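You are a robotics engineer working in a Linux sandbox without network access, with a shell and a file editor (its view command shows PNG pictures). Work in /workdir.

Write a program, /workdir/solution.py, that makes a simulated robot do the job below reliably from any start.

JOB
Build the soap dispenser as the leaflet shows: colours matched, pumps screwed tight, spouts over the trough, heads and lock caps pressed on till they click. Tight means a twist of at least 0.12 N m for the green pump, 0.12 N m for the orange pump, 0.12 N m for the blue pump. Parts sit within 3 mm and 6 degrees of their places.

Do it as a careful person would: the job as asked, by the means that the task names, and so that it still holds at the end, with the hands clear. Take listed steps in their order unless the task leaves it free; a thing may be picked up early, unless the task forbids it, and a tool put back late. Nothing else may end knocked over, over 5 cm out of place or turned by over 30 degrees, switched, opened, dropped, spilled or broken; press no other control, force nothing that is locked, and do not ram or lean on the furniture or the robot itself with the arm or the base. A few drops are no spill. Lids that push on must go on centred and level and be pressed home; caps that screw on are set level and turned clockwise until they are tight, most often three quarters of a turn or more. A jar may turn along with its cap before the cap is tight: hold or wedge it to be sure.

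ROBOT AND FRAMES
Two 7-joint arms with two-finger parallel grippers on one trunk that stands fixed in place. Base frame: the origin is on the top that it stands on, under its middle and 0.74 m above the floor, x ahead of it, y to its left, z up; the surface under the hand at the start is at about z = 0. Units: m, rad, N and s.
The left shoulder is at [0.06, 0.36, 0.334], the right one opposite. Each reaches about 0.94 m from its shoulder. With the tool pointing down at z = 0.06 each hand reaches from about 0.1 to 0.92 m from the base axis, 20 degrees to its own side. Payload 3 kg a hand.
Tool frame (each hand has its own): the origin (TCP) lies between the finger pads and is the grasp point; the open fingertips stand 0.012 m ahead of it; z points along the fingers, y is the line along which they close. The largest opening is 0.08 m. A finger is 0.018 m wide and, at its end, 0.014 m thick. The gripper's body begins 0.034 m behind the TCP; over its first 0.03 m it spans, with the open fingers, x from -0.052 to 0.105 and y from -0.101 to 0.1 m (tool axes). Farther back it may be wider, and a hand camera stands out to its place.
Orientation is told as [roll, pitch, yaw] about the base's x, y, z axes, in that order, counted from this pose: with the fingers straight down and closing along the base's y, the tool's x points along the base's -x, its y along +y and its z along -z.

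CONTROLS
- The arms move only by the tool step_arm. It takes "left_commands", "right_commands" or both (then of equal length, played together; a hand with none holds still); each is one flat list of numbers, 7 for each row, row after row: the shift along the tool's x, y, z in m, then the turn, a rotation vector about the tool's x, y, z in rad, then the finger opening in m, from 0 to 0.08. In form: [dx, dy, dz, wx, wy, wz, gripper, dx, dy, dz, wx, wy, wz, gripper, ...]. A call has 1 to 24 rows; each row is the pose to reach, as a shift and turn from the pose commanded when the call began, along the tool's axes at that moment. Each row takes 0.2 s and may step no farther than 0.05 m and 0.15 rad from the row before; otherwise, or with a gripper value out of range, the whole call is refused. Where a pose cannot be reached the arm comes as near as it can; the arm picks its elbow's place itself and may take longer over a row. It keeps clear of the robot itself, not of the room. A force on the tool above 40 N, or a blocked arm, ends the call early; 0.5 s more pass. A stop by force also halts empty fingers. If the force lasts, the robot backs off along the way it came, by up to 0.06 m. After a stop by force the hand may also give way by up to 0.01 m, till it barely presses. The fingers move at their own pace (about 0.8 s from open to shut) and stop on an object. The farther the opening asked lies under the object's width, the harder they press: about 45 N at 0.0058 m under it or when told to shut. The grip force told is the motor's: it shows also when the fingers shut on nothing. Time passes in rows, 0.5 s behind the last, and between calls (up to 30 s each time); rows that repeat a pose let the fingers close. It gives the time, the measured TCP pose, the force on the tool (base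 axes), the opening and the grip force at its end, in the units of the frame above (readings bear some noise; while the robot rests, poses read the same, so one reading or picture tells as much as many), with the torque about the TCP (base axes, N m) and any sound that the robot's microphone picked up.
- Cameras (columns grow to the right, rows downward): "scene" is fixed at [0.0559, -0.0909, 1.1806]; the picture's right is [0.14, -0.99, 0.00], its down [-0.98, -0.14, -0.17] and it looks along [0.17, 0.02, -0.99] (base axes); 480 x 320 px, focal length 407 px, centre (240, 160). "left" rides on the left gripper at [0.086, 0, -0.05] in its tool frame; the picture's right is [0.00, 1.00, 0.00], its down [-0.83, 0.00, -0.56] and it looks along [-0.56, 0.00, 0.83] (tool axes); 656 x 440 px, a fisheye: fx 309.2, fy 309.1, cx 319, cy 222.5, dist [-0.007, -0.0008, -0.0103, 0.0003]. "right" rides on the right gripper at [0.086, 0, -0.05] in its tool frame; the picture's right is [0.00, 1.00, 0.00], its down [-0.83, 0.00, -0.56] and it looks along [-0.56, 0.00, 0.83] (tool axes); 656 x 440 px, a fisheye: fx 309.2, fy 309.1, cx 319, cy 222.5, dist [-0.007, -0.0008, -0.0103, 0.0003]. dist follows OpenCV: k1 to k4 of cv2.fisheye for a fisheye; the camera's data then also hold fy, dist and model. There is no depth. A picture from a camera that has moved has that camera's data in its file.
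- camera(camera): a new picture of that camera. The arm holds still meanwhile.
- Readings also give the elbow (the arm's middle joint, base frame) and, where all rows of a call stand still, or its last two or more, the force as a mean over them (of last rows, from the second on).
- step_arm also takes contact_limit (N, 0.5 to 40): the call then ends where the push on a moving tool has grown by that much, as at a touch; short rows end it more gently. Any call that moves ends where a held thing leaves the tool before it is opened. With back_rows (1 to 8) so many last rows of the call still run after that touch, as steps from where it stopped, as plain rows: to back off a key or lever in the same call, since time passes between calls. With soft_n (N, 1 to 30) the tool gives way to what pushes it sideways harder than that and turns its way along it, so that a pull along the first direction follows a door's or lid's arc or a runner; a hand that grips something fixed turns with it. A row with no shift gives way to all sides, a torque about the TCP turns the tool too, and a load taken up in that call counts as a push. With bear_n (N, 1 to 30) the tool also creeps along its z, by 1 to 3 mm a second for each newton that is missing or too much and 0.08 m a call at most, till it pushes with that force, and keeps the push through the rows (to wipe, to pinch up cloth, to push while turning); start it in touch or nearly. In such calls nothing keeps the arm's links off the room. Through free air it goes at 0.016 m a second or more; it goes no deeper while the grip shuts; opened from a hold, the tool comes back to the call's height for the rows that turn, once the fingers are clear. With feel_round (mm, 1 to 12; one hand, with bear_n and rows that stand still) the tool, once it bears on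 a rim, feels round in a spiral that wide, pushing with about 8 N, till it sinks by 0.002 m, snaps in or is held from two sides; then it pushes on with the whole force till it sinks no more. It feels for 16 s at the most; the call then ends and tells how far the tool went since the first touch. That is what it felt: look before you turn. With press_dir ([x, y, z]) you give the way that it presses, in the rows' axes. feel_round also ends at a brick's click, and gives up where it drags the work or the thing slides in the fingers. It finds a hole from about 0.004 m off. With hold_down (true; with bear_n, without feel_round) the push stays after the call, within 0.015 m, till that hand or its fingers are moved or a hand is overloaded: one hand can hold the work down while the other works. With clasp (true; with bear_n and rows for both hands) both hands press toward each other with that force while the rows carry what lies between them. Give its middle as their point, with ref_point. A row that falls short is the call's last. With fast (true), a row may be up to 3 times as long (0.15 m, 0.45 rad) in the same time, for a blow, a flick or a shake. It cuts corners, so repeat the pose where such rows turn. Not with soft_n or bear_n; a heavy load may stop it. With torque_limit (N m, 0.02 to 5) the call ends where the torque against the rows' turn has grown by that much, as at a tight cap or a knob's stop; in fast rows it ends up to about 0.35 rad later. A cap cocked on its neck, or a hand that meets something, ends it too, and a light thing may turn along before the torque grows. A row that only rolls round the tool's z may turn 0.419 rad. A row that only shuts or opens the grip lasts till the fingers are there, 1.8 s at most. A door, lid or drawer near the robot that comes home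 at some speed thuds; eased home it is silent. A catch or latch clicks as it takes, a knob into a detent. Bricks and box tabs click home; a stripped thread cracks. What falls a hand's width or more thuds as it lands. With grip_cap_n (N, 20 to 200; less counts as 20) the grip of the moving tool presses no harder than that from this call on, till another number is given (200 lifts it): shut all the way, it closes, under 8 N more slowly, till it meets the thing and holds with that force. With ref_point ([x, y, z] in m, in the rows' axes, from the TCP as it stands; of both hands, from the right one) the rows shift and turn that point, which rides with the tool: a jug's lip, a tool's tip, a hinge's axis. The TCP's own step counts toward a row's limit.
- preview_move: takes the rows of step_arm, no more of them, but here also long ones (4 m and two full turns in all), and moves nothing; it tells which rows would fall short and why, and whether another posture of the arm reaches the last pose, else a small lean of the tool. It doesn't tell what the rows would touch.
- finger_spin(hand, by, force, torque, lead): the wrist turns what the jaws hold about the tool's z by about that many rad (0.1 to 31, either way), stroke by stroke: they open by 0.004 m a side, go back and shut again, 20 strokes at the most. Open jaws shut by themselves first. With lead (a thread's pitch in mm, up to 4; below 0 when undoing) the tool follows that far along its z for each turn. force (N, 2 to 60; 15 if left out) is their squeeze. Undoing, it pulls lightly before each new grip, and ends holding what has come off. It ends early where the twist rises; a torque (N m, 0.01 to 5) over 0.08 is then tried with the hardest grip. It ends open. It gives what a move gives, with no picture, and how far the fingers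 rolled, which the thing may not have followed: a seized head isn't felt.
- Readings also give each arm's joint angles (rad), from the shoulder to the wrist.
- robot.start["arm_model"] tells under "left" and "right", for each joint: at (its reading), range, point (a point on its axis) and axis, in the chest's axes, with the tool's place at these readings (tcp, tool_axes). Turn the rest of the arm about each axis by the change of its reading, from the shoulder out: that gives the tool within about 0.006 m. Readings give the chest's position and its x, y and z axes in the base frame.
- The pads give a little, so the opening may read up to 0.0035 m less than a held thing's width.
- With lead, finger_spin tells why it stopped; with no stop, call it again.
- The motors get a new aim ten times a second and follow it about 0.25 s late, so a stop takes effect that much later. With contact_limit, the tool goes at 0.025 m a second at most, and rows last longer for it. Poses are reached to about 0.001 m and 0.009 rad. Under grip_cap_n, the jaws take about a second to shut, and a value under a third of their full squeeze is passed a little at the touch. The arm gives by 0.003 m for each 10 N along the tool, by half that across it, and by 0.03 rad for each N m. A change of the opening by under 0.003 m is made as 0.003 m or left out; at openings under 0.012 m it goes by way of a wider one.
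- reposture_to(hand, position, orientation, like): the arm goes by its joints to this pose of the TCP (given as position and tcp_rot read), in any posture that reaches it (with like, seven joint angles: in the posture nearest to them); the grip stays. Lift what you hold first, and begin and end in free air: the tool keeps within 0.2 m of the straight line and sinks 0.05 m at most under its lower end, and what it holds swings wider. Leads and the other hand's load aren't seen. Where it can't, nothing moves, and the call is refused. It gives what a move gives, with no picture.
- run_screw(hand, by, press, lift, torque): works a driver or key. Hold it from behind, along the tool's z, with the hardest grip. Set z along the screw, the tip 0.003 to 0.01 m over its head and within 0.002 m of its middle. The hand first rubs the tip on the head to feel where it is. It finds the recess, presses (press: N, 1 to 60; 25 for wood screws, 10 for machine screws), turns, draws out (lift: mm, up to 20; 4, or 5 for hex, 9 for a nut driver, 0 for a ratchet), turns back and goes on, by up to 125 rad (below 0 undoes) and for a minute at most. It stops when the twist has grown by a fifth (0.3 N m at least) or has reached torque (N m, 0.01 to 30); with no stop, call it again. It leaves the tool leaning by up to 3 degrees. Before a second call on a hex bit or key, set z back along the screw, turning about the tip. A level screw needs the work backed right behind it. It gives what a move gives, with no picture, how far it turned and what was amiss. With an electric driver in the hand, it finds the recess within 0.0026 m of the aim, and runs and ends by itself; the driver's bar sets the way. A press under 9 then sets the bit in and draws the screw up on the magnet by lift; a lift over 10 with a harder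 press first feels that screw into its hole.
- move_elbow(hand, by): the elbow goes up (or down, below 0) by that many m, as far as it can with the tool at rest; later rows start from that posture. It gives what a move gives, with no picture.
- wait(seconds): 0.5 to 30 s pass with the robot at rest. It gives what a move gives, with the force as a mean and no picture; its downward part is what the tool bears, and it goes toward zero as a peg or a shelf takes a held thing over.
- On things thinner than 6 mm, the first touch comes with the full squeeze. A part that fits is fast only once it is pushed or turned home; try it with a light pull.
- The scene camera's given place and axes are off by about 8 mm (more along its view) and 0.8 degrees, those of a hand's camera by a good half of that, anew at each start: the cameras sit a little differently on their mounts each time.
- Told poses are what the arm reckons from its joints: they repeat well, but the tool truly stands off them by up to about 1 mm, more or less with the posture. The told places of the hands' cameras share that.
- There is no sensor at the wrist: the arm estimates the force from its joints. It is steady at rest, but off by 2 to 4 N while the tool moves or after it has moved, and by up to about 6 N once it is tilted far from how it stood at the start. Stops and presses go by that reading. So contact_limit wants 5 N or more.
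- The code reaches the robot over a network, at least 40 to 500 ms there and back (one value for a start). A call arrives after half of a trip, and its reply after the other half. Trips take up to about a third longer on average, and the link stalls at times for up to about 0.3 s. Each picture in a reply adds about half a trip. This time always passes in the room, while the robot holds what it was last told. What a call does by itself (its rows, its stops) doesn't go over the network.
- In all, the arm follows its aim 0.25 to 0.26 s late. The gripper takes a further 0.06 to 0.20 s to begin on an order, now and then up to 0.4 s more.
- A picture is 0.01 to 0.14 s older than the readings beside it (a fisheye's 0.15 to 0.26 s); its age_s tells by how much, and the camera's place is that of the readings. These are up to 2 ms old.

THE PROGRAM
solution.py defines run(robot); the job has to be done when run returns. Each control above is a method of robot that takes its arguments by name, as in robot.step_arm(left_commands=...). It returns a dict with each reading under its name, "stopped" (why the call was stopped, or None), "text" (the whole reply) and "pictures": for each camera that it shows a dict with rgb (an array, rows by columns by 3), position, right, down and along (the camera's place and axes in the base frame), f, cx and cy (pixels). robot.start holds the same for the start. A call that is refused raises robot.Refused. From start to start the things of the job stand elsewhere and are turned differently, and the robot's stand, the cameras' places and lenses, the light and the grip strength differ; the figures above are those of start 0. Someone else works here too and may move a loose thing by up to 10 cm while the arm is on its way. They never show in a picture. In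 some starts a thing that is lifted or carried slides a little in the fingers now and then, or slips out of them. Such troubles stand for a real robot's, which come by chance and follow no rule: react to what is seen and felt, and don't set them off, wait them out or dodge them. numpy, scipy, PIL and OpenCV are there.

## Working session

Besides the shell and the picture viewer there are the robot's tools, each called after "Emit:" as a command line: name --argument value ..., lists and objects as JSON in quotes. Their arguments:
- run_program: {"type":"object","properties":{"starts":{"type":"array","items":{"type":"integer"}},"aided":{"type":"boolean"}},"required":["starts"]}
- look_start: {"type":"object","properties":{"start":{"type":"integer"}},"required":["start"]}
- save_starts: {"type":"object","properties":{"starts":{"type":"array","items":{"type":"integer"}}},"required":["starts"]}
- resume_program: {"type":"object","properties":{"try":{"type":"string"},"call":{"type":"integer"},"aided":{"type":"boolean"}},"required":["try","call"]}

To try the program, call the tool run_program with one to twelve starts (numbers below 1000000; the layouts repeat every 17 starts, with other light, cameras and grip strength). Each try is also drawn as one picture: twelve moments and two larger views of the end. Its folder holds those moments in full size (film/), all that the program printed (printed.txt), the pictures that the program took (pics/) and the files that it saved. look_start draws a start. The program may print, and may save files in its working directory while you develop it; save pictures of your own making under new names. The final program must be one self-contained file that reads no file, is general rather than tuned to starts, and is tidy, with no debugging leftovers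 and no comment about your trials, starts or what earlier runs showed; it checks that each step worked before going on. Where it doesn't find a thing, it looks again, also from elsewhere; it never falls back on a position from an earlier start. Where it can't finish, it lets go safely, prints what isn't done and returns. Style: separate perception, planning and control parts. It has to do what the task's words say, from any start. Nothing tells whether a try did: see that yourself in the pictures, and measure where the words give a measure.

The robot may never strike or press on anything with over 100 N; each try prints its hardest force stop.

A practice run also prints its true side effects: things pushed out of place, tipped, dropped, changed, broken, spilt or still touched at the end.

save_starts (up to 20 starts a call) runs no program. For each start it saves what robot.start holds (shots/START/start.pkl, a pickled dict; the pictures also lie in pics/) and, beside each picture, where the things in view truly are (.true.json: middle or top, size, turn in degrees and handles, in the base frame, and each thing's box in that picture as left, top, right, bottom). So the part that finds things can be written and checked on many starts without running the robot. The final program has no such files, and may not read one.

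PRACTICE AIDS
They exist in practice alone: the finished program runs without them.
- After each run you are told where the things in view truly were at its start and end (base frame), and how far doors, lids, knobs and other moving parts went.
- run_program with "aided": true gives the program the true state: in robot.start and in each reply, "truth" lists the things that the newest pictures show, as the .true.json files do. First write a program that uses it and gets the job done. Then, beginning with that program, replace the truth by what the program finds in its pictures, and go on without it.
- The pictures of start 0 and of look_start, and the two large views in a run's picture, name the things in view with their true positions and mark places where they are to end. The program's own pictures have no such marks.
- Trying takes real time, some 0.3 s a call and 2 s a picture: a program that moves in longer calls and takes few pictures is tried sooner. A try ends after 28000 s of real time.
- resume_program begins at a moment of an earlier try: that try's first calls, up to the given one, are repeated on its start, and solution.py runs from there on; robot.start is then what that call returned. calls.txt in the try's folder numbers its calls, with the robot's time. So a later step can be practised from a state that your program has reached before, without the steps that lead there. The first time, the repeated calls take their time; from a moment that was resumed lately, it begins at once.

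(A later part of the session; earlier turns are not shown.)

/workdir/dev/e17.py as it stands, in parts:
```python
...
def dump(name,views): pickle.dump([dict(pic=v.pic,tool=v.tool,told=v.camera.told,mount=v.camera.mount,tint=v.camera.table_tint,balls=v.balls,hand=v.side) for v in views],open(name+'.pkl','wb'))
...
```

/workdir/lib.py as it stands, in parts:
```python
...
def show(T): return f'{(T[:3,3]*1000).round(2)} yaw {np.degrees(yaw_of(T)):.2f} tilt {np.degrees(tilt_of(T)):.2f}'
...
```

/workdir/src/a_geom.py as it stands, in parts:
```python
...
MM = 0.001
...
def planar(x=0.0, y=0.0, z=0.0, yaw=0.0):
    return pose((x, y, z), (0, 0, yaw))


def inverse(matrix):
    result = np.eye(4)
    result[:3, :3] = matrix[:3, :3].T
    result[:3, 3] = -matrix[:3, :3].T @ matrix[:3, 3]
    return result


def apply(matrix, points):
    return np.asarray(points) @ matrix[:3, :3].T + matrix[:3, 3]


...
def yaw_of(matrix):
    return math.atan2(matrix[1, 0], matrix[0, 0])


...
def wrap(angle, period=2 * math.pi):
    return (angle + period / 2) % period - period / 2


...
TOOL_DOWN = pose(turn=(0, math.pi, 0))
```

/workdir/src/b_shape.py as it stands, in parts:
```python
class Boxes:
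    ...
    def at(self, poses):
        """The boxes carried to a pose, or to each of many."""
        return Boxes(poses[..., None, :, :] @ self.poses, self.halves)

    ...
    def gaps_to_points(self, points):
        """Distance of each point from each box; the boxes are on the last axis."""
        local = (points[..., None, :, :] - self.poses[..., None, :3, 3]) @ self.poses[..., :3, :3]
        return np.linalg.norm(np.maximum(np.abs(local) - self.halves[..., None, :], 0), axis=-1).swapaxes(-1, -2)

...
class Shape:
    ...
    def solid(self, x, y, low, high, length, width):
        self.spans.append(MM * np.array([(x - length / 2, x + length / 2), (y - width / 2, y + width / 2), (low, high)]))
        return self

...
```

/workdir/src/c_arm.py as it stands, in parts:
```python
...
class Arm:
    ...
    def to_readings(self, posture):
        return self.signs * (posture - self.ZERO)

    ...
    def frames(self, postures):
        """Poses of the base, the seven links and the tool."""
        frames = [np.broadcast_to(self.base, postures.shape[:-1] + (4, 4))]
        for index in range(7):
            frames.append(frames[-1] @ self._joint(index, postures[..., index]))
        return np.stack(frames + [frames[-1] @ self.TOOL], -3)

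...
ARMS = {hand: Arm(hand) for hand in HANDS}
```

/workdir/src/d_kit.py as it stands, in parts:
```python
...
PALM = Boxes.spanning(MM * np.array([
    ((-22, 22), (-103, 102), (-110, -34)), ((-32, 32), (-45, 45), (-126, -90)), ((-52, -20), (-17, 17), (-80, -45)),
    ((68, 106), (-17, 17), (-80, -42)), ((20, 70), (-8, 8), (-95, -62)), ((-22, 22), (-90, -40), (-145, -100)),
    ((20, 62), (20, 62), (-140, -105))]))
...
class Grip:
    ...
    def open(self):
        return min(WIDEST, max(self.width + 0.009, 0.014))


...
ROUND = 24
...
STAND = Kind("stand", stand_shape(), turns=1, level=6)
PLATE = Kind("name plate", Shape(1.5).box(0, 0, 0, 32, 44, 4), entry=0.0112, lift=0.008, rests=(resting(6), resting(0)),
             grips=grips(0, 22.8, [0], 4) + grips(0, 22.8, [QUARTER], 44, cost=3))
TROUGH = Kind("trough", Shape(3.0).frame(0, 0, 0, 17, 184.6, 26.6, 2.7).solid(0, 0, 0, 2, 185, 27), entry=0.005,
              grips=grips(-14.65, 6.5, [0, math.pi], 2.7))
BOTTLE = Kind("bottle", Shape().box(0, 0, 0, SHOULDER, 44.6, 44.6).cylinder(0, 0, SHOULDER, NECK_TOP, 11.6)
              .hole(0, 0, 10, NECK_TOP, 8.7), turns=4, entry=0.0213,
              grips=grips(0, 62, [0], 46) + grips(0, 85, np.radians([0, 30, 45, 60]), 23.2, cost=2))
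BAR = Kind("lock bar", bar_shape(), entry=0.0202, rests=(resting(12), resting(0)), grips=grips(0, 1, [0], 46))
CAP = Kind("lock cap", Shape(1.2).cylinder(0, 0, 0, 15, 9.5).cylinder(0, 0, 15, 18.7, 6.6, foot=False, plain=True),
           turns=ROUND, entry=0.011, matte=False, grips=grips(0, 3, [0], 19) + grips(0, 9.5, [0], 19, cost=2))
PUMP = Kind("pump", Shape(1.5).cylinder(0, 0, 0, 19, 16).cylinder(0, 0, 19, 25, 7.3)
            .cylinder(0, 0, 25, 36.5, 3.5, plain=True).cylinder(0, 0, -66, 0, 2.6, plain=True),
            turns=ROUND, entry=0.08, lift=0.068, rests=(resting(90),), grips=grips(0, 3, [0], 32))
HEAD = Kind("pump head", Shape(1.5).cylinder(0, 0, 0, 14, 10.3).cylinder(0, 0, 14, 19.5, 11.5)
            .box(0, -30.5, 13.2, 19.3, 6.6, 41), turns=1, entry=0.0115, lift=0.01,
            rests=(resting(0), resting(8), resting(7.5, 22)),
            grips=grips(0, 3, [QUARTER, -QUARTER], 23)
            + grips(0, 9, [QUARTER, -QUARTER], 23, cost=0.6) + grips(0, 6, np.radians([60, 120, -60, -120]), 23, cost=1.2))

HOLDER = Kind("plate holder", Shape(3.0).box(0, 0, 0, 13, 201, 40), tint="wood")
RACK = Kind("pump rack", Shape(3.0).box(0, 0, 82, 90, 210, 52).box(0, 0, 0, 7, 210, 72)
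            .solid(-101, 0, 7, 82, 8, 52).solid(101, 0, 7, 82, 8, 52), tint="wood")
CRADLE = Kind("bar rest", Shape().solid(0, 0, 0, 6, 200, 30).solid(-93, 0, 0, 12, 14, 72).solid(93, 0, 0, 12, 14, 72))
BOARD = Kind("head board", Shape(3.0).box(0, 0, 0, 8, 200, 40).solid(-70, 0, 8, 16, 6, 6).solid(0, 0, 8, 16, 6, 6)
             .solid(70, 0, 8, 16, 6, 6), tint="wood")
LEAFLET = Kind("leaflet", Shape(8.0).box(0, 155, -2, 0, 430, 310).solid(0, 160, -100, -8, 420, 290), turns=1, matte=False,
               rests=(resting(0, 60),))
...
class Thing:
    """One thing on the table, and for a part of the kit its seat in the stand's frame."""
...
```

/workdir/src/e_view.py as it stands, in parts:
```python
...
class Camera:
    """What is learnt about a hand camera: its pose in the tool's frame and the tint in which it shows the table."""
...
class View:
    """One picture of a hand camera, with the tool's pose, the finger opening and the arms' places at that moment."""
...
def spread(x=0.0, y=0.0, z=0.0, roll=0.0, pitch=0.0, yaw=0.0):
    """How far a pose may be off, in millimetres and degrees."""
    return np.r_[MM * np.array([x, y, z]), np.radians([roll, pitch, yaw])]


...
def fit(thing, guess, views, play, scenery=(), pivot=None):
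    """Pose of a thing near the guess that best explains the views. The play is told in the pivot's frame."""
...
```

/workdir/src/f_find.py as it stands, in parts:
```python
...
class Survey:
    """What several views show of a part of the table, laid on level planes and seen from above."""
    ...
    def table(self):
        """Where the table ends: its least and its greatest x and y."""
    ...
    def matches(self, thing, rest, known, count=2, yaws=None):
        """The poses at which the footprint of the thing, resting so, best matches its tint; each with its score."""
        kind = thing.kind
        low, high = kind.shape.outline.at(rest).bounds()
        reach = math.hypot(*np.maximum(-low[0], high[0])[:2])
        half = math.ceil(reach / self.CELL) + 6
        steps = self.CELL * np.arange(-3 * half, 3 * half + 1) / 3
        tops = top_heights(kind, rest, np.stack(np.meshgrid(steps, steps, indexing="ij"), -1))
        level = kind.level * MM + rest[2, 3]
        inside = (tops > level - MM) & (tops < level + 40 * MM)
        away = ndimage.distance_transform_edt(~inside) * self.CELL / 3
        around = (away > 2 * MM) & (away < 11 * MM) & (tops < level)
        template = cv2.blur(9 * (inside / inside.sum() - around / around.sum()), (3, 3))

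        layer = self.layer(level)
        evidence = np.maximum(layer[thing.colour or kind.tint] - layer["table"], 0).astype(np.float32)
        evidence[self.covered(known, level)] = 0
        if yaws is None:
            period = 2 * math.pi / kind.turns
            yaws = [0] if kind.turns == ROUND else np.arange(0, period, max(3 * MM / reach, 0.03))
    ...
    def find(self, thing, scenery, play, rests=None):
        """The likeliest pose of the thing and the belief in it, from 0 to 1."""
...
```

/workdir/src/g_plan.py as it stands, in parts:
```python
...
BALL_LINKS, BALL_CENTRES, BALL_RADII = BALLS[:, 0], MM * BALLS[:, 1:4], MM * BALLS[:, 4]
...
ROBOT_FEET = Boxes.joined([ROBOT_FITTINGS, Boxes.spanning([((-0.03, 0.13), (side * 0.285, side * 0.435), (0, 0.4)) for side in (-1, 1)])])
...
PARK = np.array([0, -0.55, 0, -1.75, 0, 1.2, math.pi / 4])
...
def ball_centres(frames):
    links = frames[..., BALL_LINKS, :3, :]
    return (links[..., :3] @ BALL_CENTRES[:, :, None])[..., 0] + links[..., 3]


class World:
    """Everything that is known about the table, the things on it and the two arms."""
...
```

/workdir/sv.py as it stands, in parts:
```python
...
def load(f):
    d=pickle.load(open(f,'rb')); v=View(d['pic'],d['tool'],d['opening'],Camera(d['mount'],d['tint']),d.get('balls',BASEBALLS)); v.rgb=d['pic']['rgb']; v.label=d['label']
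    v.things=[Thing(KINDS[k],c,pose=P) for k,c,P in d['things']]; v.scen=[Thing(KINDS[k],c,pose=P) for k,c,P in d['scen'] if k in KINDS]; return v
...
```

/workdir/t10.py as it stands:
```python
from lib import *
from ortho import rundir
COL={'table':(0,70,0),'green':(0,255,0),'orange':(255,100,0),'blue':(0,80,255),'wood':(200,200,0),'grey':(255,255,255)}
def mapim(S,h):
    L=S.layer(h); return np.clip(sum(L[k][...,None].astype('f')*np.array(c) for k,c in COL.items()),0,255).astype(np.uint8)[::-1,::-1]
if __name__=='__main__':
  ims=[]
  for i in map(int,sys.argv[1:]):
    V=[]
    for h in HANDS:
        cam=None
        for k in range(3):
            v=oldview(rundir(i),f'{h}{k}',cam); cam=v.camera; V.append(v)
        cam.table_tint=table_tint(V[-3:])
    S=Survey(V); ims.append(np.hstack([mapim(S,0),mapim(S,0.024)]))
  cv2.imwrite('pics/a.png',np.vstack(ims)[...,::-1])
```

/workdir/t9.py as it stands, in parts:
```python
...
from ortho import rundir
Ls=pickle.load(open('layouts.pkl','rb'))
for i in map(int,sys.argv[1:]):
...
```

Emit:
run_program --starts '[0,1,2,5,6,7,8]'

```text
start 0: the program ran to its end; ended at 181 s after 123 calls; force stops 0; side effects: none; picture: runs/021_start0/film.png
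truly, at the start (base frame, m): dispenser stand middle [0.287, -0.115, 0.054], turned -98.0 degrees; green square bottle middle [0.342, 0.374, 0.051], turned -97.0 degrees; green name plate middle [0.235, 0.123, 0.022], turned -103.0 degrees; orange square bottle middle [0.157, 0.097, 0.051], turned 57.0 degrees; orange name plate middle [0.251, 0.191, 0.022], turned -103.0 degrees; blue square bottle middle [0.544, 0.278, 0.051], turned 27.0 degrees; blue name plate middle [0.267, 0.259, 0.022], turned -103.0 degrees; lock bar middle [0.42, -0.141, 0.015], turned -87.0 degrees; drip trough middle [0.419, 0.169, 0.009], turned -95.0 degrees; green pump middle [0.377, -0.501, 0.076], turned -84.0 degrees; green pump head middle [0.209, -0.626, 0.01], turned -15.0 degrees; orange pump middle [0.362, -0.362, 0.076], turned -84.0 degrees; orange pump head middle [0.466, -0.326, 0.01], turned 48.0 degrees; blue pump middle [0.369, -0.431, 0.076], turned -84.0 degrees; blue pump head middle [0.193, -0.505, 0.009], turned -110.0 degrees; lock cap middle [0.261, 0.046, 0.01], turned 110.0 degrees
truly, at the end (base frame, m): dispenser stand middle [0.287, -0.115, 0.054], turned -98.0 degrees; green square bottle middle [0.342, 0.374, 0.051], turned -97.0 degrees; green name plate middle [0.235, 0.123, 0.022], turned -103.0 degrees; orange square bottle middle [0.157, 0.097, 0.051], turned 57.0 degrees; orange name plate middle [0.251, 0.191, 0.022], turned -103.0 degrees; blue square bottle middle [0.544, 0.278, 0.051], turned 27.0 degrees; blue name plate middle [0.267, 0.259, 0.022], turned -103.0 degrees; lock bar middle [0.42, -0.141, 0.015], turned -87.0 degrees; drip trough middle [0.419, 0.169, 0.009], turned -95.0 degrees; green pump middle [0.377, -0.501, 0.076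], turned -84.0 degrees; green pump head middle [0.209, -0.626, 0.01], turned -15.0 degrees; orange pump middle [0.362, -0.362, 0.076], turned -84.0 degrees; orange pump head middle [0.466, -0.326, 0.01], turned 48.0 degrees; blue pump middle [0.369, -0.431, 0.076], turned -84.0 degrees; blue pump head middle [0.193, -0.505, 0.009], turned -110.0 degrees; lock cap middle [0.261, 0.046, 0.01], turned 110.0 degrees
[-0.15  -0.95   0.738  0.625] 0.8 0.6 0.83
left 8 [0.42, 0.82] [ 286.5 -114.9    0.1] [  0.05  -0.12 -97.62] [  4.9  -0.9 -12.2] [-0.29  0.29 -0.12]
right 8 [0.36, 0.79] [ 286.6 -114.3    0.1] [  0.05  -0.12 -97.95] [ 1.2 -0.1  0.9] [-0.55  0.34  0.47]
mid 8

start 1: the program ran to its end; ended at 180 s after 106 calls; force stops 0; side effects: none; picture: runs/021_start1/film.png
truly, at the start (base frame, m): dispenser stand middle [0.262, 0.3, 0.054], turned -90.0 degrees; green square bottle middle [0.29, 0.499, 0.051], turned -82.0 degrees; green name plate middle [0.159, 0.501, 0.022], turned -88.0 degrees; orange square bottle middle [0.067, 0.619, 0.051], turned 82.0 degrees; orange name plate middle [0.158, 0.571, 0.022], turned -88.0 degrees; blue square bottle middle [0.334, 0.579, 0.051], turned -34.0 degrees; blue name plate middle [0.156, 0.641, 0.022], turned -88.0 degrees; lock bar middle [0.404, 0.255, 0.015], turned -94.0 degrees; drip trough middle [0.227, 0.612, 0.009], turned 94.0 degrees; green pump middle [0.309, -0.079, 0.076], turned -97.0 degrees; green pump head middle [0.026, 0.176, 0.01], turned 179.0 degrees; orange pump middle [0.327, 0.06, 0.076], turned -97.0 degrees; orange pump head middle [0.151, 0.123, 0.01], turned -7.0 degrees; blue pump middle [0.318, -0.009, 0.076], turned -97.0 degrees; blue pump head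 middle [0.456, -0.018, 0.01], turned -132.0 degrees; lock cap middle [0.398, 0.455, 0.01], turned -175.0 degrees
truly, at the end (base frame, m): dispenser stand middle [0.262, 0.3, 0.054], turned -90.0 degrees; green square bottle middle [0.29, 0.499, 0.051], turned -82.0 degrees; green name plate middle [0.159, 0.501, 0.022], turned -88.0 degrees; orange square bottle middle [0.067, 0.619, 0.051], turned 82.0 degrees; orange name plate middle [0.158, 0.571, 0.022], turned -88.0 degrees; blue square bottle middle [0.334, 0.579, 0.051], turned -34.0 degrees; blue name plate middle [0.156, 0.641, 0.022], turned -88.0 degrees; lock bar middle [0.404, 0.255, 0.015], turned -94.0 degrees; drip trough middle [0.227, 0.612, 0.009], turned 94.0 degrees; green pump middle [0.309, -0.079, 0.076], turned -97.0 degrees; green pump head middle [0.026, 0.176, 0.01], turned 179.0 degrees; orange pump middle [0.327, 0.06, 0.076], turned -97.0 degrees; orange pump head middle [0.151, 0.123, 0.01], turned -7.0 degrees; blue pump middle [0.318, -0.009, 0.076], turned -97.0 degrees; blue pump head middle [0.456, -0.018, 0.01], turned -132.0 degrees; lock cap middle [0.398, 0.455, 0.01], turned -175.0 degrees
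[-0.15  -0.483  0.7    1.047] 0.81 0.61 0.82
left 8 [0.39, 0.82] [261.6 300.2  -0.5] [  0.13  -0.17 -89.99] [1.8 0.3 6.8] [-0.17  0.33 -0.09]
right 7 [0.34, 0.82] [260.7 299.9   0.3] [  0.02  -0.12 -90.11] [-6.9 -0.9  0.7] [ 0.07 -0.17  0.45]
mid 8

start 2: the program ran to its end; ended at 160 s after 111 calls; force stops 0; side effects: none; picture: runs/021_start2/film.png
truly, at the start (base frame, m): dispenser stand middle [0.318, -0.077, 0.054], turned -96.0 degrees; green square bottle middle [0.096, 0.217, 0.051], turned 135.0 degrees; green name plate middle [0.239, 0.191, 0.022], turned -85.0 degrees; orange square bottle middle [0.391, 0.297, 0.051], turned -91.0 degrees; orange name plate middle [0.233, 0.261, 0.022], turned -85.0 degrees; blue square bottle middle [0.44, 0.411, 0.051], turned 47.0 degrees; blue name plate middle [0.227, 0.331, 0.022], turned -85.0 degrees; lock bar middle [0.453, -0.013, 0.015], turned -98.0 degrees; drip trough middle [0.318, 0.19, 0.009], turned -95.0 degrees; green pump middle [0.351, -0.428, 0.076], turned -94.0 degrees; green pump head middle [0.239, -0.399, 0.01], turned 174.0 degrees; orange pump middle [0.36, -0.288, 0.076], turned -94.0 degrees; orange pump head middle [0.216, -0.201, 0.01], turned -178.0 degrees; blue pump middle [0.356, -0.358, 0.076], turned -94.0 degrees; blue pump head middle [0.475, -0.247, 0.01], turned 147.0 degrees; lock cap middle [0.128, 0.147, 0.01], turned -175.0 degrees
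truly, at the end (base frame, m): dispenser stand middle [0.318, -0.077, 0.054], turned -96.0 degrees; green square bottle middle [0.096, 0.217, 0.051], turned 135.0 degrees; green name plate middle [0.239, 0.191, 0.022], turned -85.0 degrees; orange square bottle middle [0.391, 0.297, 0.051], turned -91.0 degrees; orange name plate middle [0.233, 0.261, 0.022], turned -85.0 degrees; blue square bottle middle [0.44, 0.411, 0.051], turned 47.0 degrees; blue name plate middle [0.227, 0.331, 0.022], turned -85.0 degrees; lock bar middle [0.453, -0.013, 0.015], turned -98.0 degrees; drip trough middle [0.318, 0.19, 0.009], turned -95.0 degrees; green pump middle [0.351, -0.428, 0.076], turned -94.0 degrees; green pump head middle [0.239, -0.399, 0.01], turned 174.0 degrees; orange pump middle [0.36, -0.288, 0.076], turned -94.0 degrees; orange pump head middle [0.216, -0.201, 0.01], turned -178.0 degrees; blue pump middle [0.356, -0.358, 0.076], turned -94.0 degrees; blue pump head middle [0.475, -0.247, 0.01], turned 147.0 degrees; lock cap middle [0.128, 0.147, 0.01], turned -175.0 degrees
[-0.15  -0.838  0.725  0.725] 0.74 0.58 0.81
left 8 [0.35, 0.83] [317.7 -76.5  -0. ] [  0.03  -0.   -95.49] [  3.    5.2 -21.4] [-0.65  0.13 -0.27]
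right 8 [0.37, 0.83] [318.1 -77.2   0.3] [ -0.08  -0.03 -95.92] [-0.3  2.3  2.6] [ 0.14 -0.26 -0.03]
mid 7

start 5: the program ran to its end; ended at 191 s after 119 calls; force stops 0; side effects: none; picture: runs/021_start5/film.png
truly, at the start (base frame, m): dispenser stand middle [0.204, -0.088, 0.054], turned -61.0 degrees; green square bottle middle [0.391, 0.218, 0.051], turned 84.0 degrees; green name plate middle [0.21, 0.159, 0.022], turned -91.0 degrees; orange square bottle middle [0.348, 0.117, 0.051], turned 59.0 degrees; orange name plate middle [0.21, 0.229, 0.022], turned -91.0 degrees; blue square bottle middle [0.511, 0.249, 0.051], turned 176.0 degrees; blue name plate middle [0.211, 0.299, 0.022], turned -91.0 degrees; lock bar middle [0.427, -0.059, 0.015], turned -72.0 degrees; drip trough middle [0.275, 0.33, 0.009], turned -92.0 degrees; green pump middle [0.384, -0.428, 0.076], turned -84.0 degrees; green pump head middle [0.228, -0.413, 0.018], turned 7.0 degrees; orange pump middle [0.369, -0.289, 0.076], turned -84.0 degrees; orange pump head middle [0.377, -0.51, 0.01], turned 82.0 degrees; blue pump middle [0.376, -0.359, 0.076], turned -84.0 degrees; blue pump head middle [0.487, -0.315, 0.01], turned -133.0 degrees; lock cap middle [0.16, 0.088, 0.01], turned -108.0 degrees
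truly, at the end (base frame, m): dispenser stand middle [0.204, -0.088, 0.054], turned -61.0 degrees; green square bottle middle [0.391, 0.218, 0.051], turned 84.0 degrees; green name plate middle [0.21, 0.159, 0.022], turned -91.0 degrees; orange square bottle middle [0.348, 0.117, 0.051], turned 59.0 degrees; orange name plate middle [0.21, 0.229, 0.022], turned -91.0 degrees; blue square bottle middle [0.511, 0.249, 0.051], turned 176.0 degrees; blue name plate middle [0.211, 0.299, 0.022], turned -91.0 degrees; lock bar middle [0.427, -0.059, 0.015], turned -72.0 degrees; drip trough middle [0.275, 0.33, 0.009], turned -92.0 degrees; green pump middle [0.384, -0.428, 0.076], turned -84.0 degrees; green pump head middle [0.228, -0.413, 0.018], turned 7.0 degrees; orange pump middle [0.369, -0.289, 0.076], turned -84.0 degrees; orange pump head middle [0.377, -0.51, 0.01], turned 82.0 degrees; blue pump middle [0.376, -0.359, 0.076], turned -84.0 degrees; blue pump head middle [0.487, -0.315, 0.01], turned -133.0 degrees; lock cap middle [0.16, 0.088, 0.01], turned -108.0 degrees
[-0.15  -0.835  0.743  0.742] 0.83 0.47 0.83
left 8 [0.36, 0.89] [203.8 -88.2  -0.1] [  0.04  -0.04 -61.09] [-2.4 -0.1 -2.9] [-0.07 -0.27  0.28]
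right 8 [0.35, 0.81] [203.9 -88.1   0.1] [  0.1   -0.06 -60.93] [ 0.1  1.6 -4.7] [-0.35 -0.07  0.31]
mid 7

start 6: the program ran to its end; ended at 153 s after 106 calls; force stops 0; side effects: none; picture: runs/021_start6/film.png
truly, at the start (base frame, m): dispenser stand middle [0.324, 0.302, 0.054], turned -96.0 degrees; green square bottle middle [0.262, 0.508, 0.051], turned -171.0 degrees; green name plate middle [0.233, 0.627, 0.022], turned -93.0 degrees; orange square bottle middle [0.377, 0.571, 0.051], turned 98.0 degrees; orange name plate middle [0.236, 0.697, 0.022], turned -93.0 degrees; blue square bottle middle [0.445, 0.621, 0.051], turned -174.0 degrees; blue name plate middle [0.239, 0.766, 0.022], turned -93.0 degrees; lock bar middle [0.477, 0.299, 0.015], turned -93.0 degrees; drip trough middle [0.315, 0.659, 0.009], turned -88.0 degrees; green pump middle [0.385, -0.038, 0.076], turned -83.0 degrees; green pump head middle [0.563, 0.035, 0.01], turned -71.0 degrees; orange pump middle [0.369, 0.101, 0.076], turned -83.0 degrees; blue pump middle [0.377, 0.032, 0.076], turned -83.0 degrees; blue pump head middle [0.256, -0.104, 0.01], turned -76.0 degrees; lock cap middle [0.436, 0.491, 0.01], turned -122.0 degrees; lock cap middle [0.116, 0.469, 0.01], turned 32.0 degrees
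truly, at the end (base frame, m): dispenser stand middle [0.267, 0.336, 0.054], turned -97.0 degrees; green square bottle middle [0.262, 0.508, 0.051], turned -171.0 degrees; green name plate middle [0.233, 0.627, 0.022], turned -93.0 degrees; orange square bottle middle [0.377, 0.571, 0.051], turned 98.0 degrees; orange name plate middle [0.236, 0.697, 0.022], turned -93.0 degrees; blue square bottle middle [0.445, 0.621, 0.051], turned -174.0 degrees; blue name plate middle [0.239, 0.766, 0.022], turned -93.0 degrees; lock bar middle [0.477, 0.299, 0.015], turned -93.0 degrees; drip trough middle [0.315, 0.659, 0.009], turned -88.0 degrees; green pump middle [0.385, -0.038, 0.076], turned -83.0 degrees; green pump head middle [0.563, 0.035, 0.01], turned -71.0 degrees; orange pump middle [0.369, 0.101, 0.076], turned -83.0 degrees; orange pump head middle [0.13, 0.064, 0.01], turned 45.0 degrees; blue pump middle [0.377, 0.032, 0.076], turned -83.0 degrees; blue pump head middle [0.256, -0.104, 0.01], turned -76.0 degrees; lock cap middle [0.436, 0.491, 0.01], turned -122.0 degrees
[-0.15  -0.438  0.755  1.047] 0.61 0.64 0.81
left 8 [0.33, 0.41] [323.9 302.5   1.7] [ -0.11   0.25 -96.  ] [ 2.6  3.2 -5.7] [ 0.04 -0.04  0.35]
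right 8 [0.39, 0.28] [318.5 314.7   0.7] [ 0.28 -0.21 82.74] [-2.8 -3.2  2.7] [ 0.54  0.45 -0.17]
mid 7

start 7: the program ran to its end; ended at 165 s after 109 calls; force stops 0; side effects: none; picture: runs/021_start7/film.png
truly, at the start (base frame, m): dispenser stand middle [0.287, -0.059, 0.054], turned -83.0 degrees; green square bottle middle [0.421, 0.222, 0.051], turned -165.0 degrees; green name plate middle [0.285, 0.132, 0.022], turned -100.0 degrees; orange square bottle middle [0.424, 0.108, 0.051], turned -32.0 degrees; orange name plate middle [0.296, 0.201, 0.022], turned -100.0 degrees; blue square bottle middle [0.022, 0.102, 0.051], turned -167.0 degrees; blue name plate middle [0.308, 0.27, 0.022], turned -100.0 degrees; lock bar middle [0.415, -0.134, 0.015], turned -90.0 degrees; drip trough middle [0.117, 0.024, 0.009], turned 75.0 degrees; green pump middle [0.437, -0.493, 0.076], turned -91.0 degrees; green pump head middle [0.177, -0.121, 0.01], turned 173.0 degrees; orange pump middle [0.44, -0.353, 0.076], turned -91.0 degrees; orange pump head middle [0.085, -0.166, 0.01], turned -132.0 degrees; blue pump middle [0.438, -0.423, 0.076], turned -91.0 degrees; blue pump head middle [0.269, -0.591, 0.01], turned -145.0 degrees; lock cap middle [0.362, -0.283, 0.01], turned 172.0 degrees
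truly, at the end (base frame, m): dispenser stand middle [0.287, -0.059, 0.054], turned -83.0 degrees; green square bottle middle [0.421, 0.222, 0.051], turned -165.0 degrees; green name plate middle [0.285, 0.132, 0.022], turned -100.0 degrees; orange square bottle middle [0.424, 0.108, 0.051], turned -32.0 degrees; orange name plate middle [0.296, 0.201, 0.022], turned -100.0 degrees; blue square bottle middle [0.022, 0.102, 0.051], turned -167.0 degrees; blue name plate middle [0.308, 0.27, 0.022], turned -100.0 degrees; lock bar middle [0.415, -0.134, 0.015], turned -90.0 degrees; drip trough middle [0.117, 0.024, 0.009], turned 75.0 degrees; green pump middle [0.437, -0.493, 0.076], turned -91.0 degrees; green pump head middle [0.177, -0.121, 0.01], turned 173.0 degrees; orange pump middle [0.44, -0.353, 0.076], turned -91.0 degrees; orange pump head middle [0.085, -0.166, 0.01], turned -132.0 degrees; blue pump middle [0.438, -0.423, 0.076], turned -91.0 degrees; blue pump head middle [0.269, -0.591, 0.01], turned -145.0 degrees; lock cap middle [0.362, -0.283, 0.01], turned 172.0 degrees
[-0.15  -0.878  0.75   0.687] 0.8 0.74 0.85
left 8 [0.31, 0.75] [286.2 -58.9   0.3] [  0.21   0.11 -82.66] [-3.9  2.5 -4. ] [-0.    0.26 -0.  ]
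right 8 [0.37, 0.87] [286.8 -59.2   0.1] [  0.11  -0.12 -83.06] [-2.2 -5.2 -6.7] [ 0.26 -0.56  0.16]
mid 7

start 8: the program ran to its end; ended at 138 s after 100 calls; force stops 0; side effects: none; picture: runs/021_start8/film.png
truly, at the start (base frame, m): dispenser stand middle [0.285, -0.265, 0.054], turned -96.0 degrees; green square bottle middle [0.468, -0.093, 0.051], turned 82.0 degrees; green name plate middle [0.265, 0.014, 0.022], turned -101.0 degrees; orange square bottle middle [0.569, 0.103, 0.051], turned 46.0 degrees; orange name plate middle [0.278, 0.082, 0.022], turned -101.0 degrees; blue square bottle middle [0.368, 0.181, 0.051], turned -99.0 degrees; blue name plate middle [0.291, 0.151, 0.022], turned -101.0 degrees; lock bar middle [0.455, -0.261, 0.015], turned -91.0 degrees; drip trough middle [0.48, 0.012, 0.009], turned 174.0 degrees; green pump middle [0.401, -0.637, 0.076], turned -85.0 degrees; green pump head middle [0.113, -0.55, 0.01], turned 47.0 degrees; orange pump middle [0.389, -0.498, 0.076], turned -85.0 degrees; orange pump head middle [0.165, -0.72, 0.01], turned -65.0 degrees; blue pump middle [0.395, -0.567, 0.076], turned -85.0 degrees; blue pump head middle [0.107, -0.22, 0.01], turned -156.0 degrees; lock cap middle [0.391, -0.359, 0.01], turned -69.0 degrees
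truly, at the end (base frame, m): dispenser stand middle [0.285, -0.265, 0.054], turned -96.0 degrees; green square bottle middle [0.468, -0.093, 0.051], turned 82.0 degrees; green name plate middle [0.265, 0.014, 0.022], turned -101.0 degrees; orange square bottle middle [0.569, 0.103, 0.051], turned 46.0 degrees; orange name plate middle [0.278, 0.082, 0.022], turned -101.0 degrees; blue square bottle middle [0.368, 0.181, 0.051], turned -99.0 degrees; blue name plate middle [0.291, 0.151, 0.022], turned -101.0 degrees; lock bar middle [0.455, -0.261, 0.015], turned -91.0 degrees; drip trough middle [0.48, 0.012, 0.009], turned 174.0 degrees; green pump middle [0.401, -0.637, 0.076], turned -85.0 degrees; green pump head middle [0.113, -0.55, 0.01], turned 47.0 degrees; orange pump middle [0.389, -0.498, 0.076], turned -85.0 degrees; orange pump head middle [0.165, -0.72, 0.01], turned -65.0 degrees; blue pump middle [0.395, -0.567, 0.076], turned -85.0 degrees; blue pump head middle [0.107, -0.22, 0.01], turned -156.0 degrees; lock cap middle [0.391, -0.359, 0.01], turned -69.0 degrees
[-0.15  -0.95   0.748  0.542] 0.81 0.7 0.65
refused left [-1.101  0.536 -0.22  -1.691  0.143  2.207 -0.781] [-1.098  0.57  -0.243 -1.639  0.162  2.187 -1.1  ]
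skip the left arm refuses its path: it found no way there; nothing moved
left 6 [0.36, 0.86] [ 284.6 -265.5   -0. ] [  0.17  -0.26 -96.16] [-0.9  4.  -4.6] [ 0.46 -0.17 -0.35]
right 8 [0.43, 0.83] [ 284.5 -265.3   -0.1] [  0.06  -0.14 -96.27] [ 1.5  3.3 -2.5] [ 0.17 -0.12  0.49]
mid 7
```

```bash
cd /workdir && cat > t14.py <<'E'
from lib import *
A=ARMS['left']; B=ARMS['right']; ob=ball_centres(B.frames(PARK))
for q in ([-1.101,0.536,-0.22,-1.691,0.143,2.207,-0.781],[-1.098,0.57,-0.243,-1.639,0.162,2.187,-1.1]):
    F=A.frames(np.array(q)); print(show(F[-1]@TOOL_DOWN), A.to_readings(np.array(q)))
    g=PALM.at(F[-1]).gaps_to_points(ob)-BALL_RADII[:,None]; print(g.min(0).round(3),g.argmin(0))
    c=ball_centres(F); d=np.linalg.norm(c[:,None]-ob,axis=2)-BALL_RADII-BALL_RADII[:,None]; print(d.min(),np.unravel_index(d.argmin(),d.shape))
    print('other in tool',apply(inverse(F[-1]),ob[3:8]).round(3).tolist())
for f in glob.glob('runs/02[01]*/cal_*.pkl'):
    print(f[5:],np.round([ARMS[f[-9:-4].strip('_')].side*0+np.degrees(yaw_of(d['tool']@TOOL_DOWN)) for d in pickle.load(open(f,'rb'))]))
E
python3 t14.py
```

```text
[ 246.44 -286.64  193.06] yaw 10.86 tilt 0.31 [ 1.101   0.536   0.22    1.691  -0.143   0.9346  1.5664]
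[0.1   0.088 0.149 0.033 0.061 0.111 0.057] [7 7 7 3 7 6 7]
0.07424401506217605 (np.int64(28), np.int64(7))
other in tool [[0.197, -0.037, -0.012], [0.202, -0.066, -0.082], [0.21, -0.105, -0.142], [0.197, -0.036, -0.142], [0.183, 0.032, -0.141]]
[ 241.2  -299.39  193.27] yaw 27.91 tilt 0.17 [ 1.098   0.57    0.243   1.639  -0.162   0.9546  1.8854]
[0.073 0.069 0.137 0.024 0.065 0.117 0.035] [7 7 7 3 6 6 7]
0.06934589687134783 (np.int64(28), np.int64(7))
other in tool [[0.188, 0.031, -0.011], [0.202, 0.005, -0.081], [0.221, -0.03, -0.141], [0.188, 0.032, -0.141], [0.155, 0.093, -0.141]]
021_start5/cal_right.pkl [   0.  180. -135.  -45.  -90.  135.    0. -135.]
021_start5/cal_left.pkl [-180.  -90.  -45.  135.   90.   45.  -45.  135.]
020_start4/cal_right.pkl [ -45.   90.  180.  -90.  135.   45. -135.  180.]
020_start4/cal_left.pkl [180. -90.  45. 135. 135.  45. -90. 180.]
020_start3/cal_right.pkl [ -90.  135.  180. -135.   90.   45.    0.  -45.]
020_start3/cal_left.pkl [180. -90. 135.  90.  45.   0.]
021_start6/cal_right.pkl [  -0.   90.  180.  -90.  -90. -135.    0.  -45.]
021_start6/cal_left.pkl [-135.  -90.   90. -180.   90.   -0.  -45.  135.]
021_start1/cal_right.pkl [  90.  135. -135.  -90.  -90.    0.  -45.]
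021_start1/cal_left.pkl [-135.   90.  135. -180.   45.    0.  -90.  -45.]
021_start2/cal_right.pkl [ -45.   45.  180.  -90. -135.  135.    0.  -90.]
021_start2/cal_left.pkl [-180.  -90.   45.  135.   90.    0. -135.  135.]
021_start7/cal_right.pkl [-45.  45. 180. -90. 180. 135.  -0. -90.]
021_start7/cal_left.pkl [-180.  -90.   45.  135.   45.    0. -135.  135.]
021_start0/cal_right.pkl [-45. 135. 180. -90. 135. -90.   0. 180.]
021_start0/cal_left.pkl [-180.  -90.   45.  135.   90.    0. -135.  135.]
021_start8/cal_right.pkl [ -90.  135.  180. -135.   90.   45.    0.  -45.]
021_start8/cal_left.pkl [-180.  -90.  135.   90.   45.   -0.]
```

```bash
cd /workdir
cat >> lib.py <<'E'

def survey_views(run):
    cams={}; out={}
    for f in ('mid','cal_left','cal_right','high'):
        out[f]=[]
        for d in pickle.load(open(f'{run}/{f}.pkl','rb')):
            cam=cams.setdefault(d['hand'],Camera(d['mount'],d['tint']))
            if f.startswith('cal'): cam.mount=d['mount']
            v=View(d['pic'],d['tool'],0.08,cam,d['balls']); v.rgb=d['pic']['rgb']; v.side=d['hand']; out[f].append(v)
    return out
def srun(i): return sorted(glob.glob(f'runs/02[0-2]_start{i}/mid.pkl'))[-1][:-8]
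E
cat > t15.py <<'E'
from lib import *
from t10 import mapim
ims=[]
for i in sys.argv[1:]:
    V=survey_views(srun(i)); lo,hi=Survey(V['high']).table(); S=Survey(V['high']+V['mid'],(-0.1,-0.85),(0.65,0.55))
    ims.append(np.hstack([mapim(S,h) for h in(0.009,0.03,0.096)]))
cv2.imwrite('pics/a.png',np.vstack(ims)[...,::-1])
E
python3 t15.py 0 4 5 7
```

```text
(no output)
```

View /workdir/pics/a.png

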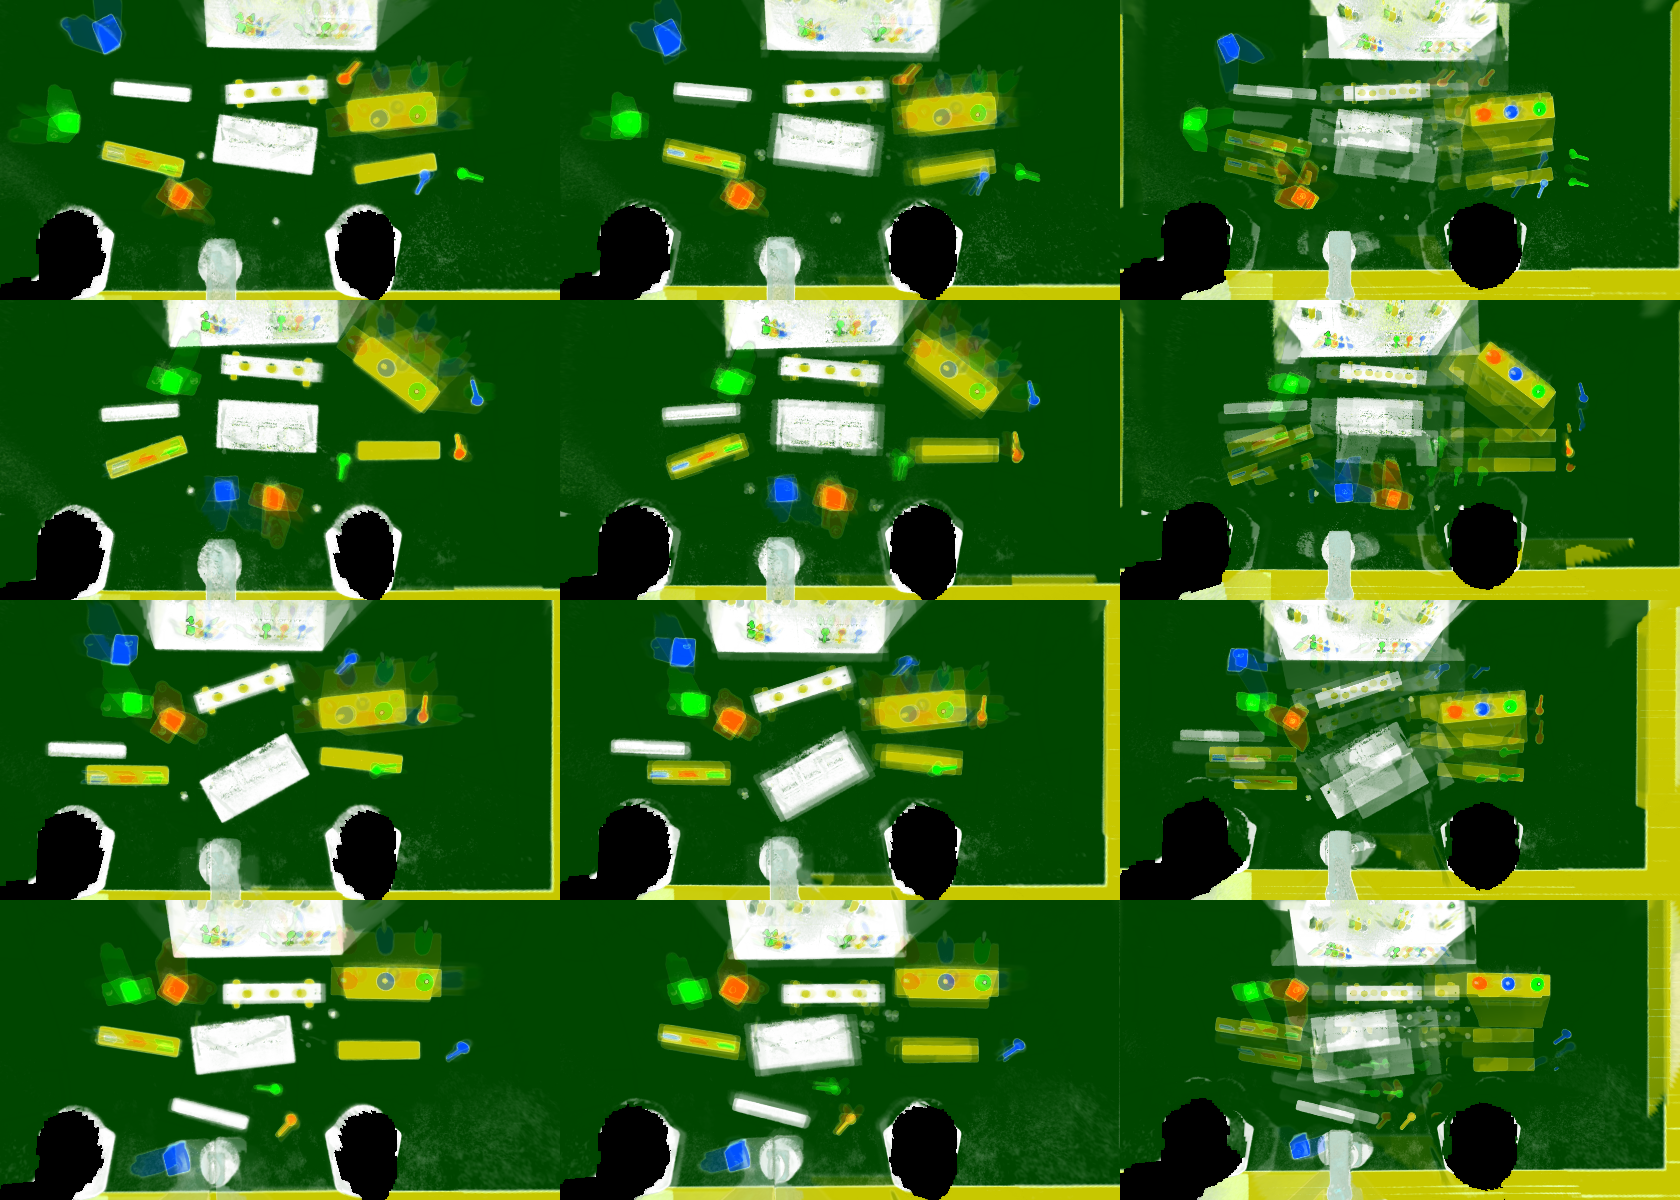

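```bash
cd /workdir && python3 - <<'E'
s=open('src/f_find.py').read()
s=s.replace('''        inside = (tops > level - MM) & (tops < level + 40 * MM)
''','''        inside = (tops > -MM) & (tops < level + 65 * MM)
''').replace('(away < 11 * MM) & (tops < level)','(away < 11 * MM) & np.isinf(tops)')
open('src/f_find.py','w').write(s)
s=open('src/d_kit.py').read()
s=s.replace('lift=0.008, rests=','lift=0.008, level=18, rests=')
s=s.replace('turns=4, entry=0.0213,','turns=4, entry=0.0213, level=42,')
s=s.replace('entry=0.0202, rests=','entry=0.0202, level=3, rests=')
s=s.replace('turns=ROUND, entry=0.011,','turns=ROUND, entry=0.011, level=9,')
s=s.replace('lift=0.068, rests=','lift=0.068, level=9, rests=')
s=s.replace('entry=0.0115, lift=0.01,','entry=0.0115, lift=0.01, level=12,')
s=s.replace('.solid(101, 0, 7, 82, 8, 52), tint="wood")','.solid(101, 0, 7, 82, 8, 52), level=45, tint="wood")')
s=s.replace('201, 40), tint="wood")','201, 40), level=9, tint="wood")').replace('.solid(70, 0, 8, 16, 6, 6), tint="wood")','.solid(70, 0, 8, 16, 6, 6), level=6, tint="wood")')
s=s.replace('entry=0.005,\n','entry=0.005, level=9,\n')
open('src/d_kit.py','w').write(s)
E
cat > t16.py <<'E'
from lib import *
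Ls=pickle.load(open('layouts.pkl','rb'))
def err(i,t):
    o=[]
    for k,c,P in Ls[i]:
        if k==t.kind.name and c==t.colour:
            D=inverse(P)@t.pose; o.append((np.linalg.norm(D[:3,3])*1000,0 if t.kind.turns==ROUND else np.degrees(wrap(yaw_of(D),2*math.pi/t.kind.turns))))
    return min(o) if o else (-1,0)
for i in map(int,sys.argv[1:]):
    V=survey_views(srun(i)); lo,hi=Survey(V['high']).table(); t0=time.time(); S=Survey(V['high']+V['mid'],lo+0.01,hi-0.01)
    w=World(); L=Thing(LEAFLET); sc,P=S.matches(L,LEAFLET.rests[0],ROBOT_FEET,1,np.radians(np.arange(-150,-30,2)))[0]
    L.pose=fit(L,P,V['high'],spread(10,6,1,1,0.2,1.5),[],planar(*P[:3,3],yaw_of(P))).pose; w.fixtures=[L,Thing(RACK),Thing(HOLDER),Thing(BOARD)]
    out=[]
    order=[w.stand,w.fixtures[1]]+[p for K in(BAR,TROUGH,BOTTLE,PUMP,HEAD,PLATE) for p in w.parts if p.kind is K]+w.fixtures[2:]+[p for p in w.parts if p.kind is CAP]
    for t in order:
        b,t.pose=S.find(t,w.things,spread(3,3,0.5,0,0,1.5*(t.kind.turns<9)*(3 if t.kind in(HEAD,PLATE,BOTTLE) else 1)))
        e=err(i,t) if t.pose is not None else (-9,0)
        out.append(f'{t.colour[:1]}{t.kind.name.split()[-1][:4]} {b:.2f}'+(f' !{e[0]:.0f}/{e[1]:.0f}' if e[0]>2 or abs(e[1])>2 else ''))
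    print(i,show(L.pose),f'{time.time()-t0:.0f}s',' | '.join(out),flush=True)
    pickle.dump((lo,hi,[(t.kind.name,t.colour,t.pose) for t in w.things]),open(f'found{i}.pkl','wb'))
E
(python3 t16.py 0 1 2 3 > o1.txt 2>&1 &  python3 t16.py 4 5 7 8 > o2.txt 2>&1; wait); cat o1.txt o2.txt
```

```text
0 [ 531.1  -176.47   -3.73] yaw -91.50 tilt 61.74 37s stan 0.31 !2/-180 | rack 0.43 | bar 0.65 | trou 0.74 | gbott 0.41 | obott 0.38 | bbott 0.42 | gpump 0.52 | opump 0.51 | bpump 0.50 | ghead 0.58 | ohead 0.55 | bhead 0.33 | gplat 0.09 !745/-1 | oplat 0.22 !6/-3 | bplat 0.10 !291/-62 | hold 0.78 | boar 0.46 | cap 0.10 !696/0 | cap 0.15 !464/0
1 [480.78 322.24  -3.18] yaw -84.54 tilt 61.99 35s stan 0.63 | rack 0.40 | bar 0.73 | trou 0.73 | gbott 0.44 | obott 0.24 | bbott 0.49 | gpump 0.55 | opump 0.29 | bpump 0.43 | ghead 0.09 | ohead 0.57 | bhead 0.64 | gplat 0.19 !5/-1 | oplat 0.28 !5/-0 | bplat 0.36 !167/-37 | hold 0.68 | boar 0.62 | cap 0.20 !344/0 | cap 0.16 !947/0
2 [535.29 -61.78  -4.49] yaw -87.18 tilt 61.27 35s stan 0.71 | rack 0.21 | bar 0.73 | trou 0.61 | gbott 0.20 !1/39 | obott 0.49 | bbott 0.35 | gpump 0.50 | opump 0.45 | bpump 0.44 | ghead 0.45 | ohead 0.51 | bhead 0.63 | gplat 0.19 !143/83 | oplat 0.49 !156/83 | bplat 0.15 !629/-35 | hold 0.57 | boar 0.41 | cap 0.32 !303/0 | cap 0.19 !489/0
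3 [ 523.44 -358.17   -2.37] yaw -91.76 tilt 61.89 32s stan 0.54 !3/-0 | rack 0.57 | bar 0.61 !3/1 | trou 0.64 | gbott 0.51 | obott 0.20 | bbott 0.30 | gpump 0.52 | opump 0.51 !3/0 | bpump 0.43 !3/0 | ghead 0.56 | ohead 0.27 | bhead 0.56 | gplat 0.39 !489/48 | oplat 0.33 !242/88 | bplat 0.14 !338/54 | hold 0.63 | boar 0.48 | cap 0.00 | cap 0.00
4 [538.19 -89.8   -3.34] yaw -88.01 tilt 61.81 38s stan 0.32 !2/-180 | rack 0.28 | bar 0.62 | trou 0.74 | gbott 0.45 | obott 0.31 | bbott 0.53 | gpump 0.54 | opump 0.46 | bpump 0.49 | ghead 0.54 | ohead 0.45 !1/-3 | bhead 0.55 | gplat 0.22 | oplat 0.30 !5/-0 | bplat 0.48 !262/-18 | hold 0.66 | boar 0.40 | cap 0.17 !236/0 | cap 0.15 !897/0
5 [524.87 -43.8   -2.61] yaw -91.37 tilt 61.09 33s stan 0.58 | rack 0.45 | bar 0.64 | trou 0.70 | gbott 0.45 | obott 0.40 !1/2 | bbott 0.42 | gpump 0.50 | opump 0.52 | bpump 0.44 | ghead 0.59 | ohead 0.48 | bhead 0.60 | gplat 0.35 !184/87 | oplat 0.30 !3/-0 | bplat 0.34 !306/85 | hold 0.56 | boar 0.54 | cap 0.24 !437/0 | cap 0.18 !507/0
7 [510.69 -93.59  -3.17] yaw -89.40 tilt 60.39 35s stan 0.48 | rack 0.42 | bar 0.64 | trou 0.44 | gbott 0.33 !1/-4 | obott 0.30 | bbott 0.34 !3/2 | gpump 0.64 | opump 0.53 | bpump 0.54 | ghead 0.32 | ohead 0.21 | bhead 0.42 !9/10 | gplat 0.08 !2/2 | oplat 0.18 !2/3 | bplat 0.04 !861/62 | hold 0.67 | boar 0.32 | cap 0.18 !784/0 | cap 0.21 !763/0
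8 [ 524.64 -379.3    -3.51] yaw -93.08 tilt 62.08 32s stan 0.26 !2/-180 | rack 0.57 | bar 0.61 | trou 0.79 | gbott 0.43 | obott 0.37 | bbott 0.53 | gpump 0.58 | opump 0.65 | bpump 0.53 | ghead 0.51 | ohead 0.45 !2/1 | bhead 0.67 | gplat 0.47 !239/-87 | oplat 0.33 | bplat 0.31 !96/-90 | hold 0.68 | boar 0.39 | cap 0.33 !412/0 | cap 0.00
```

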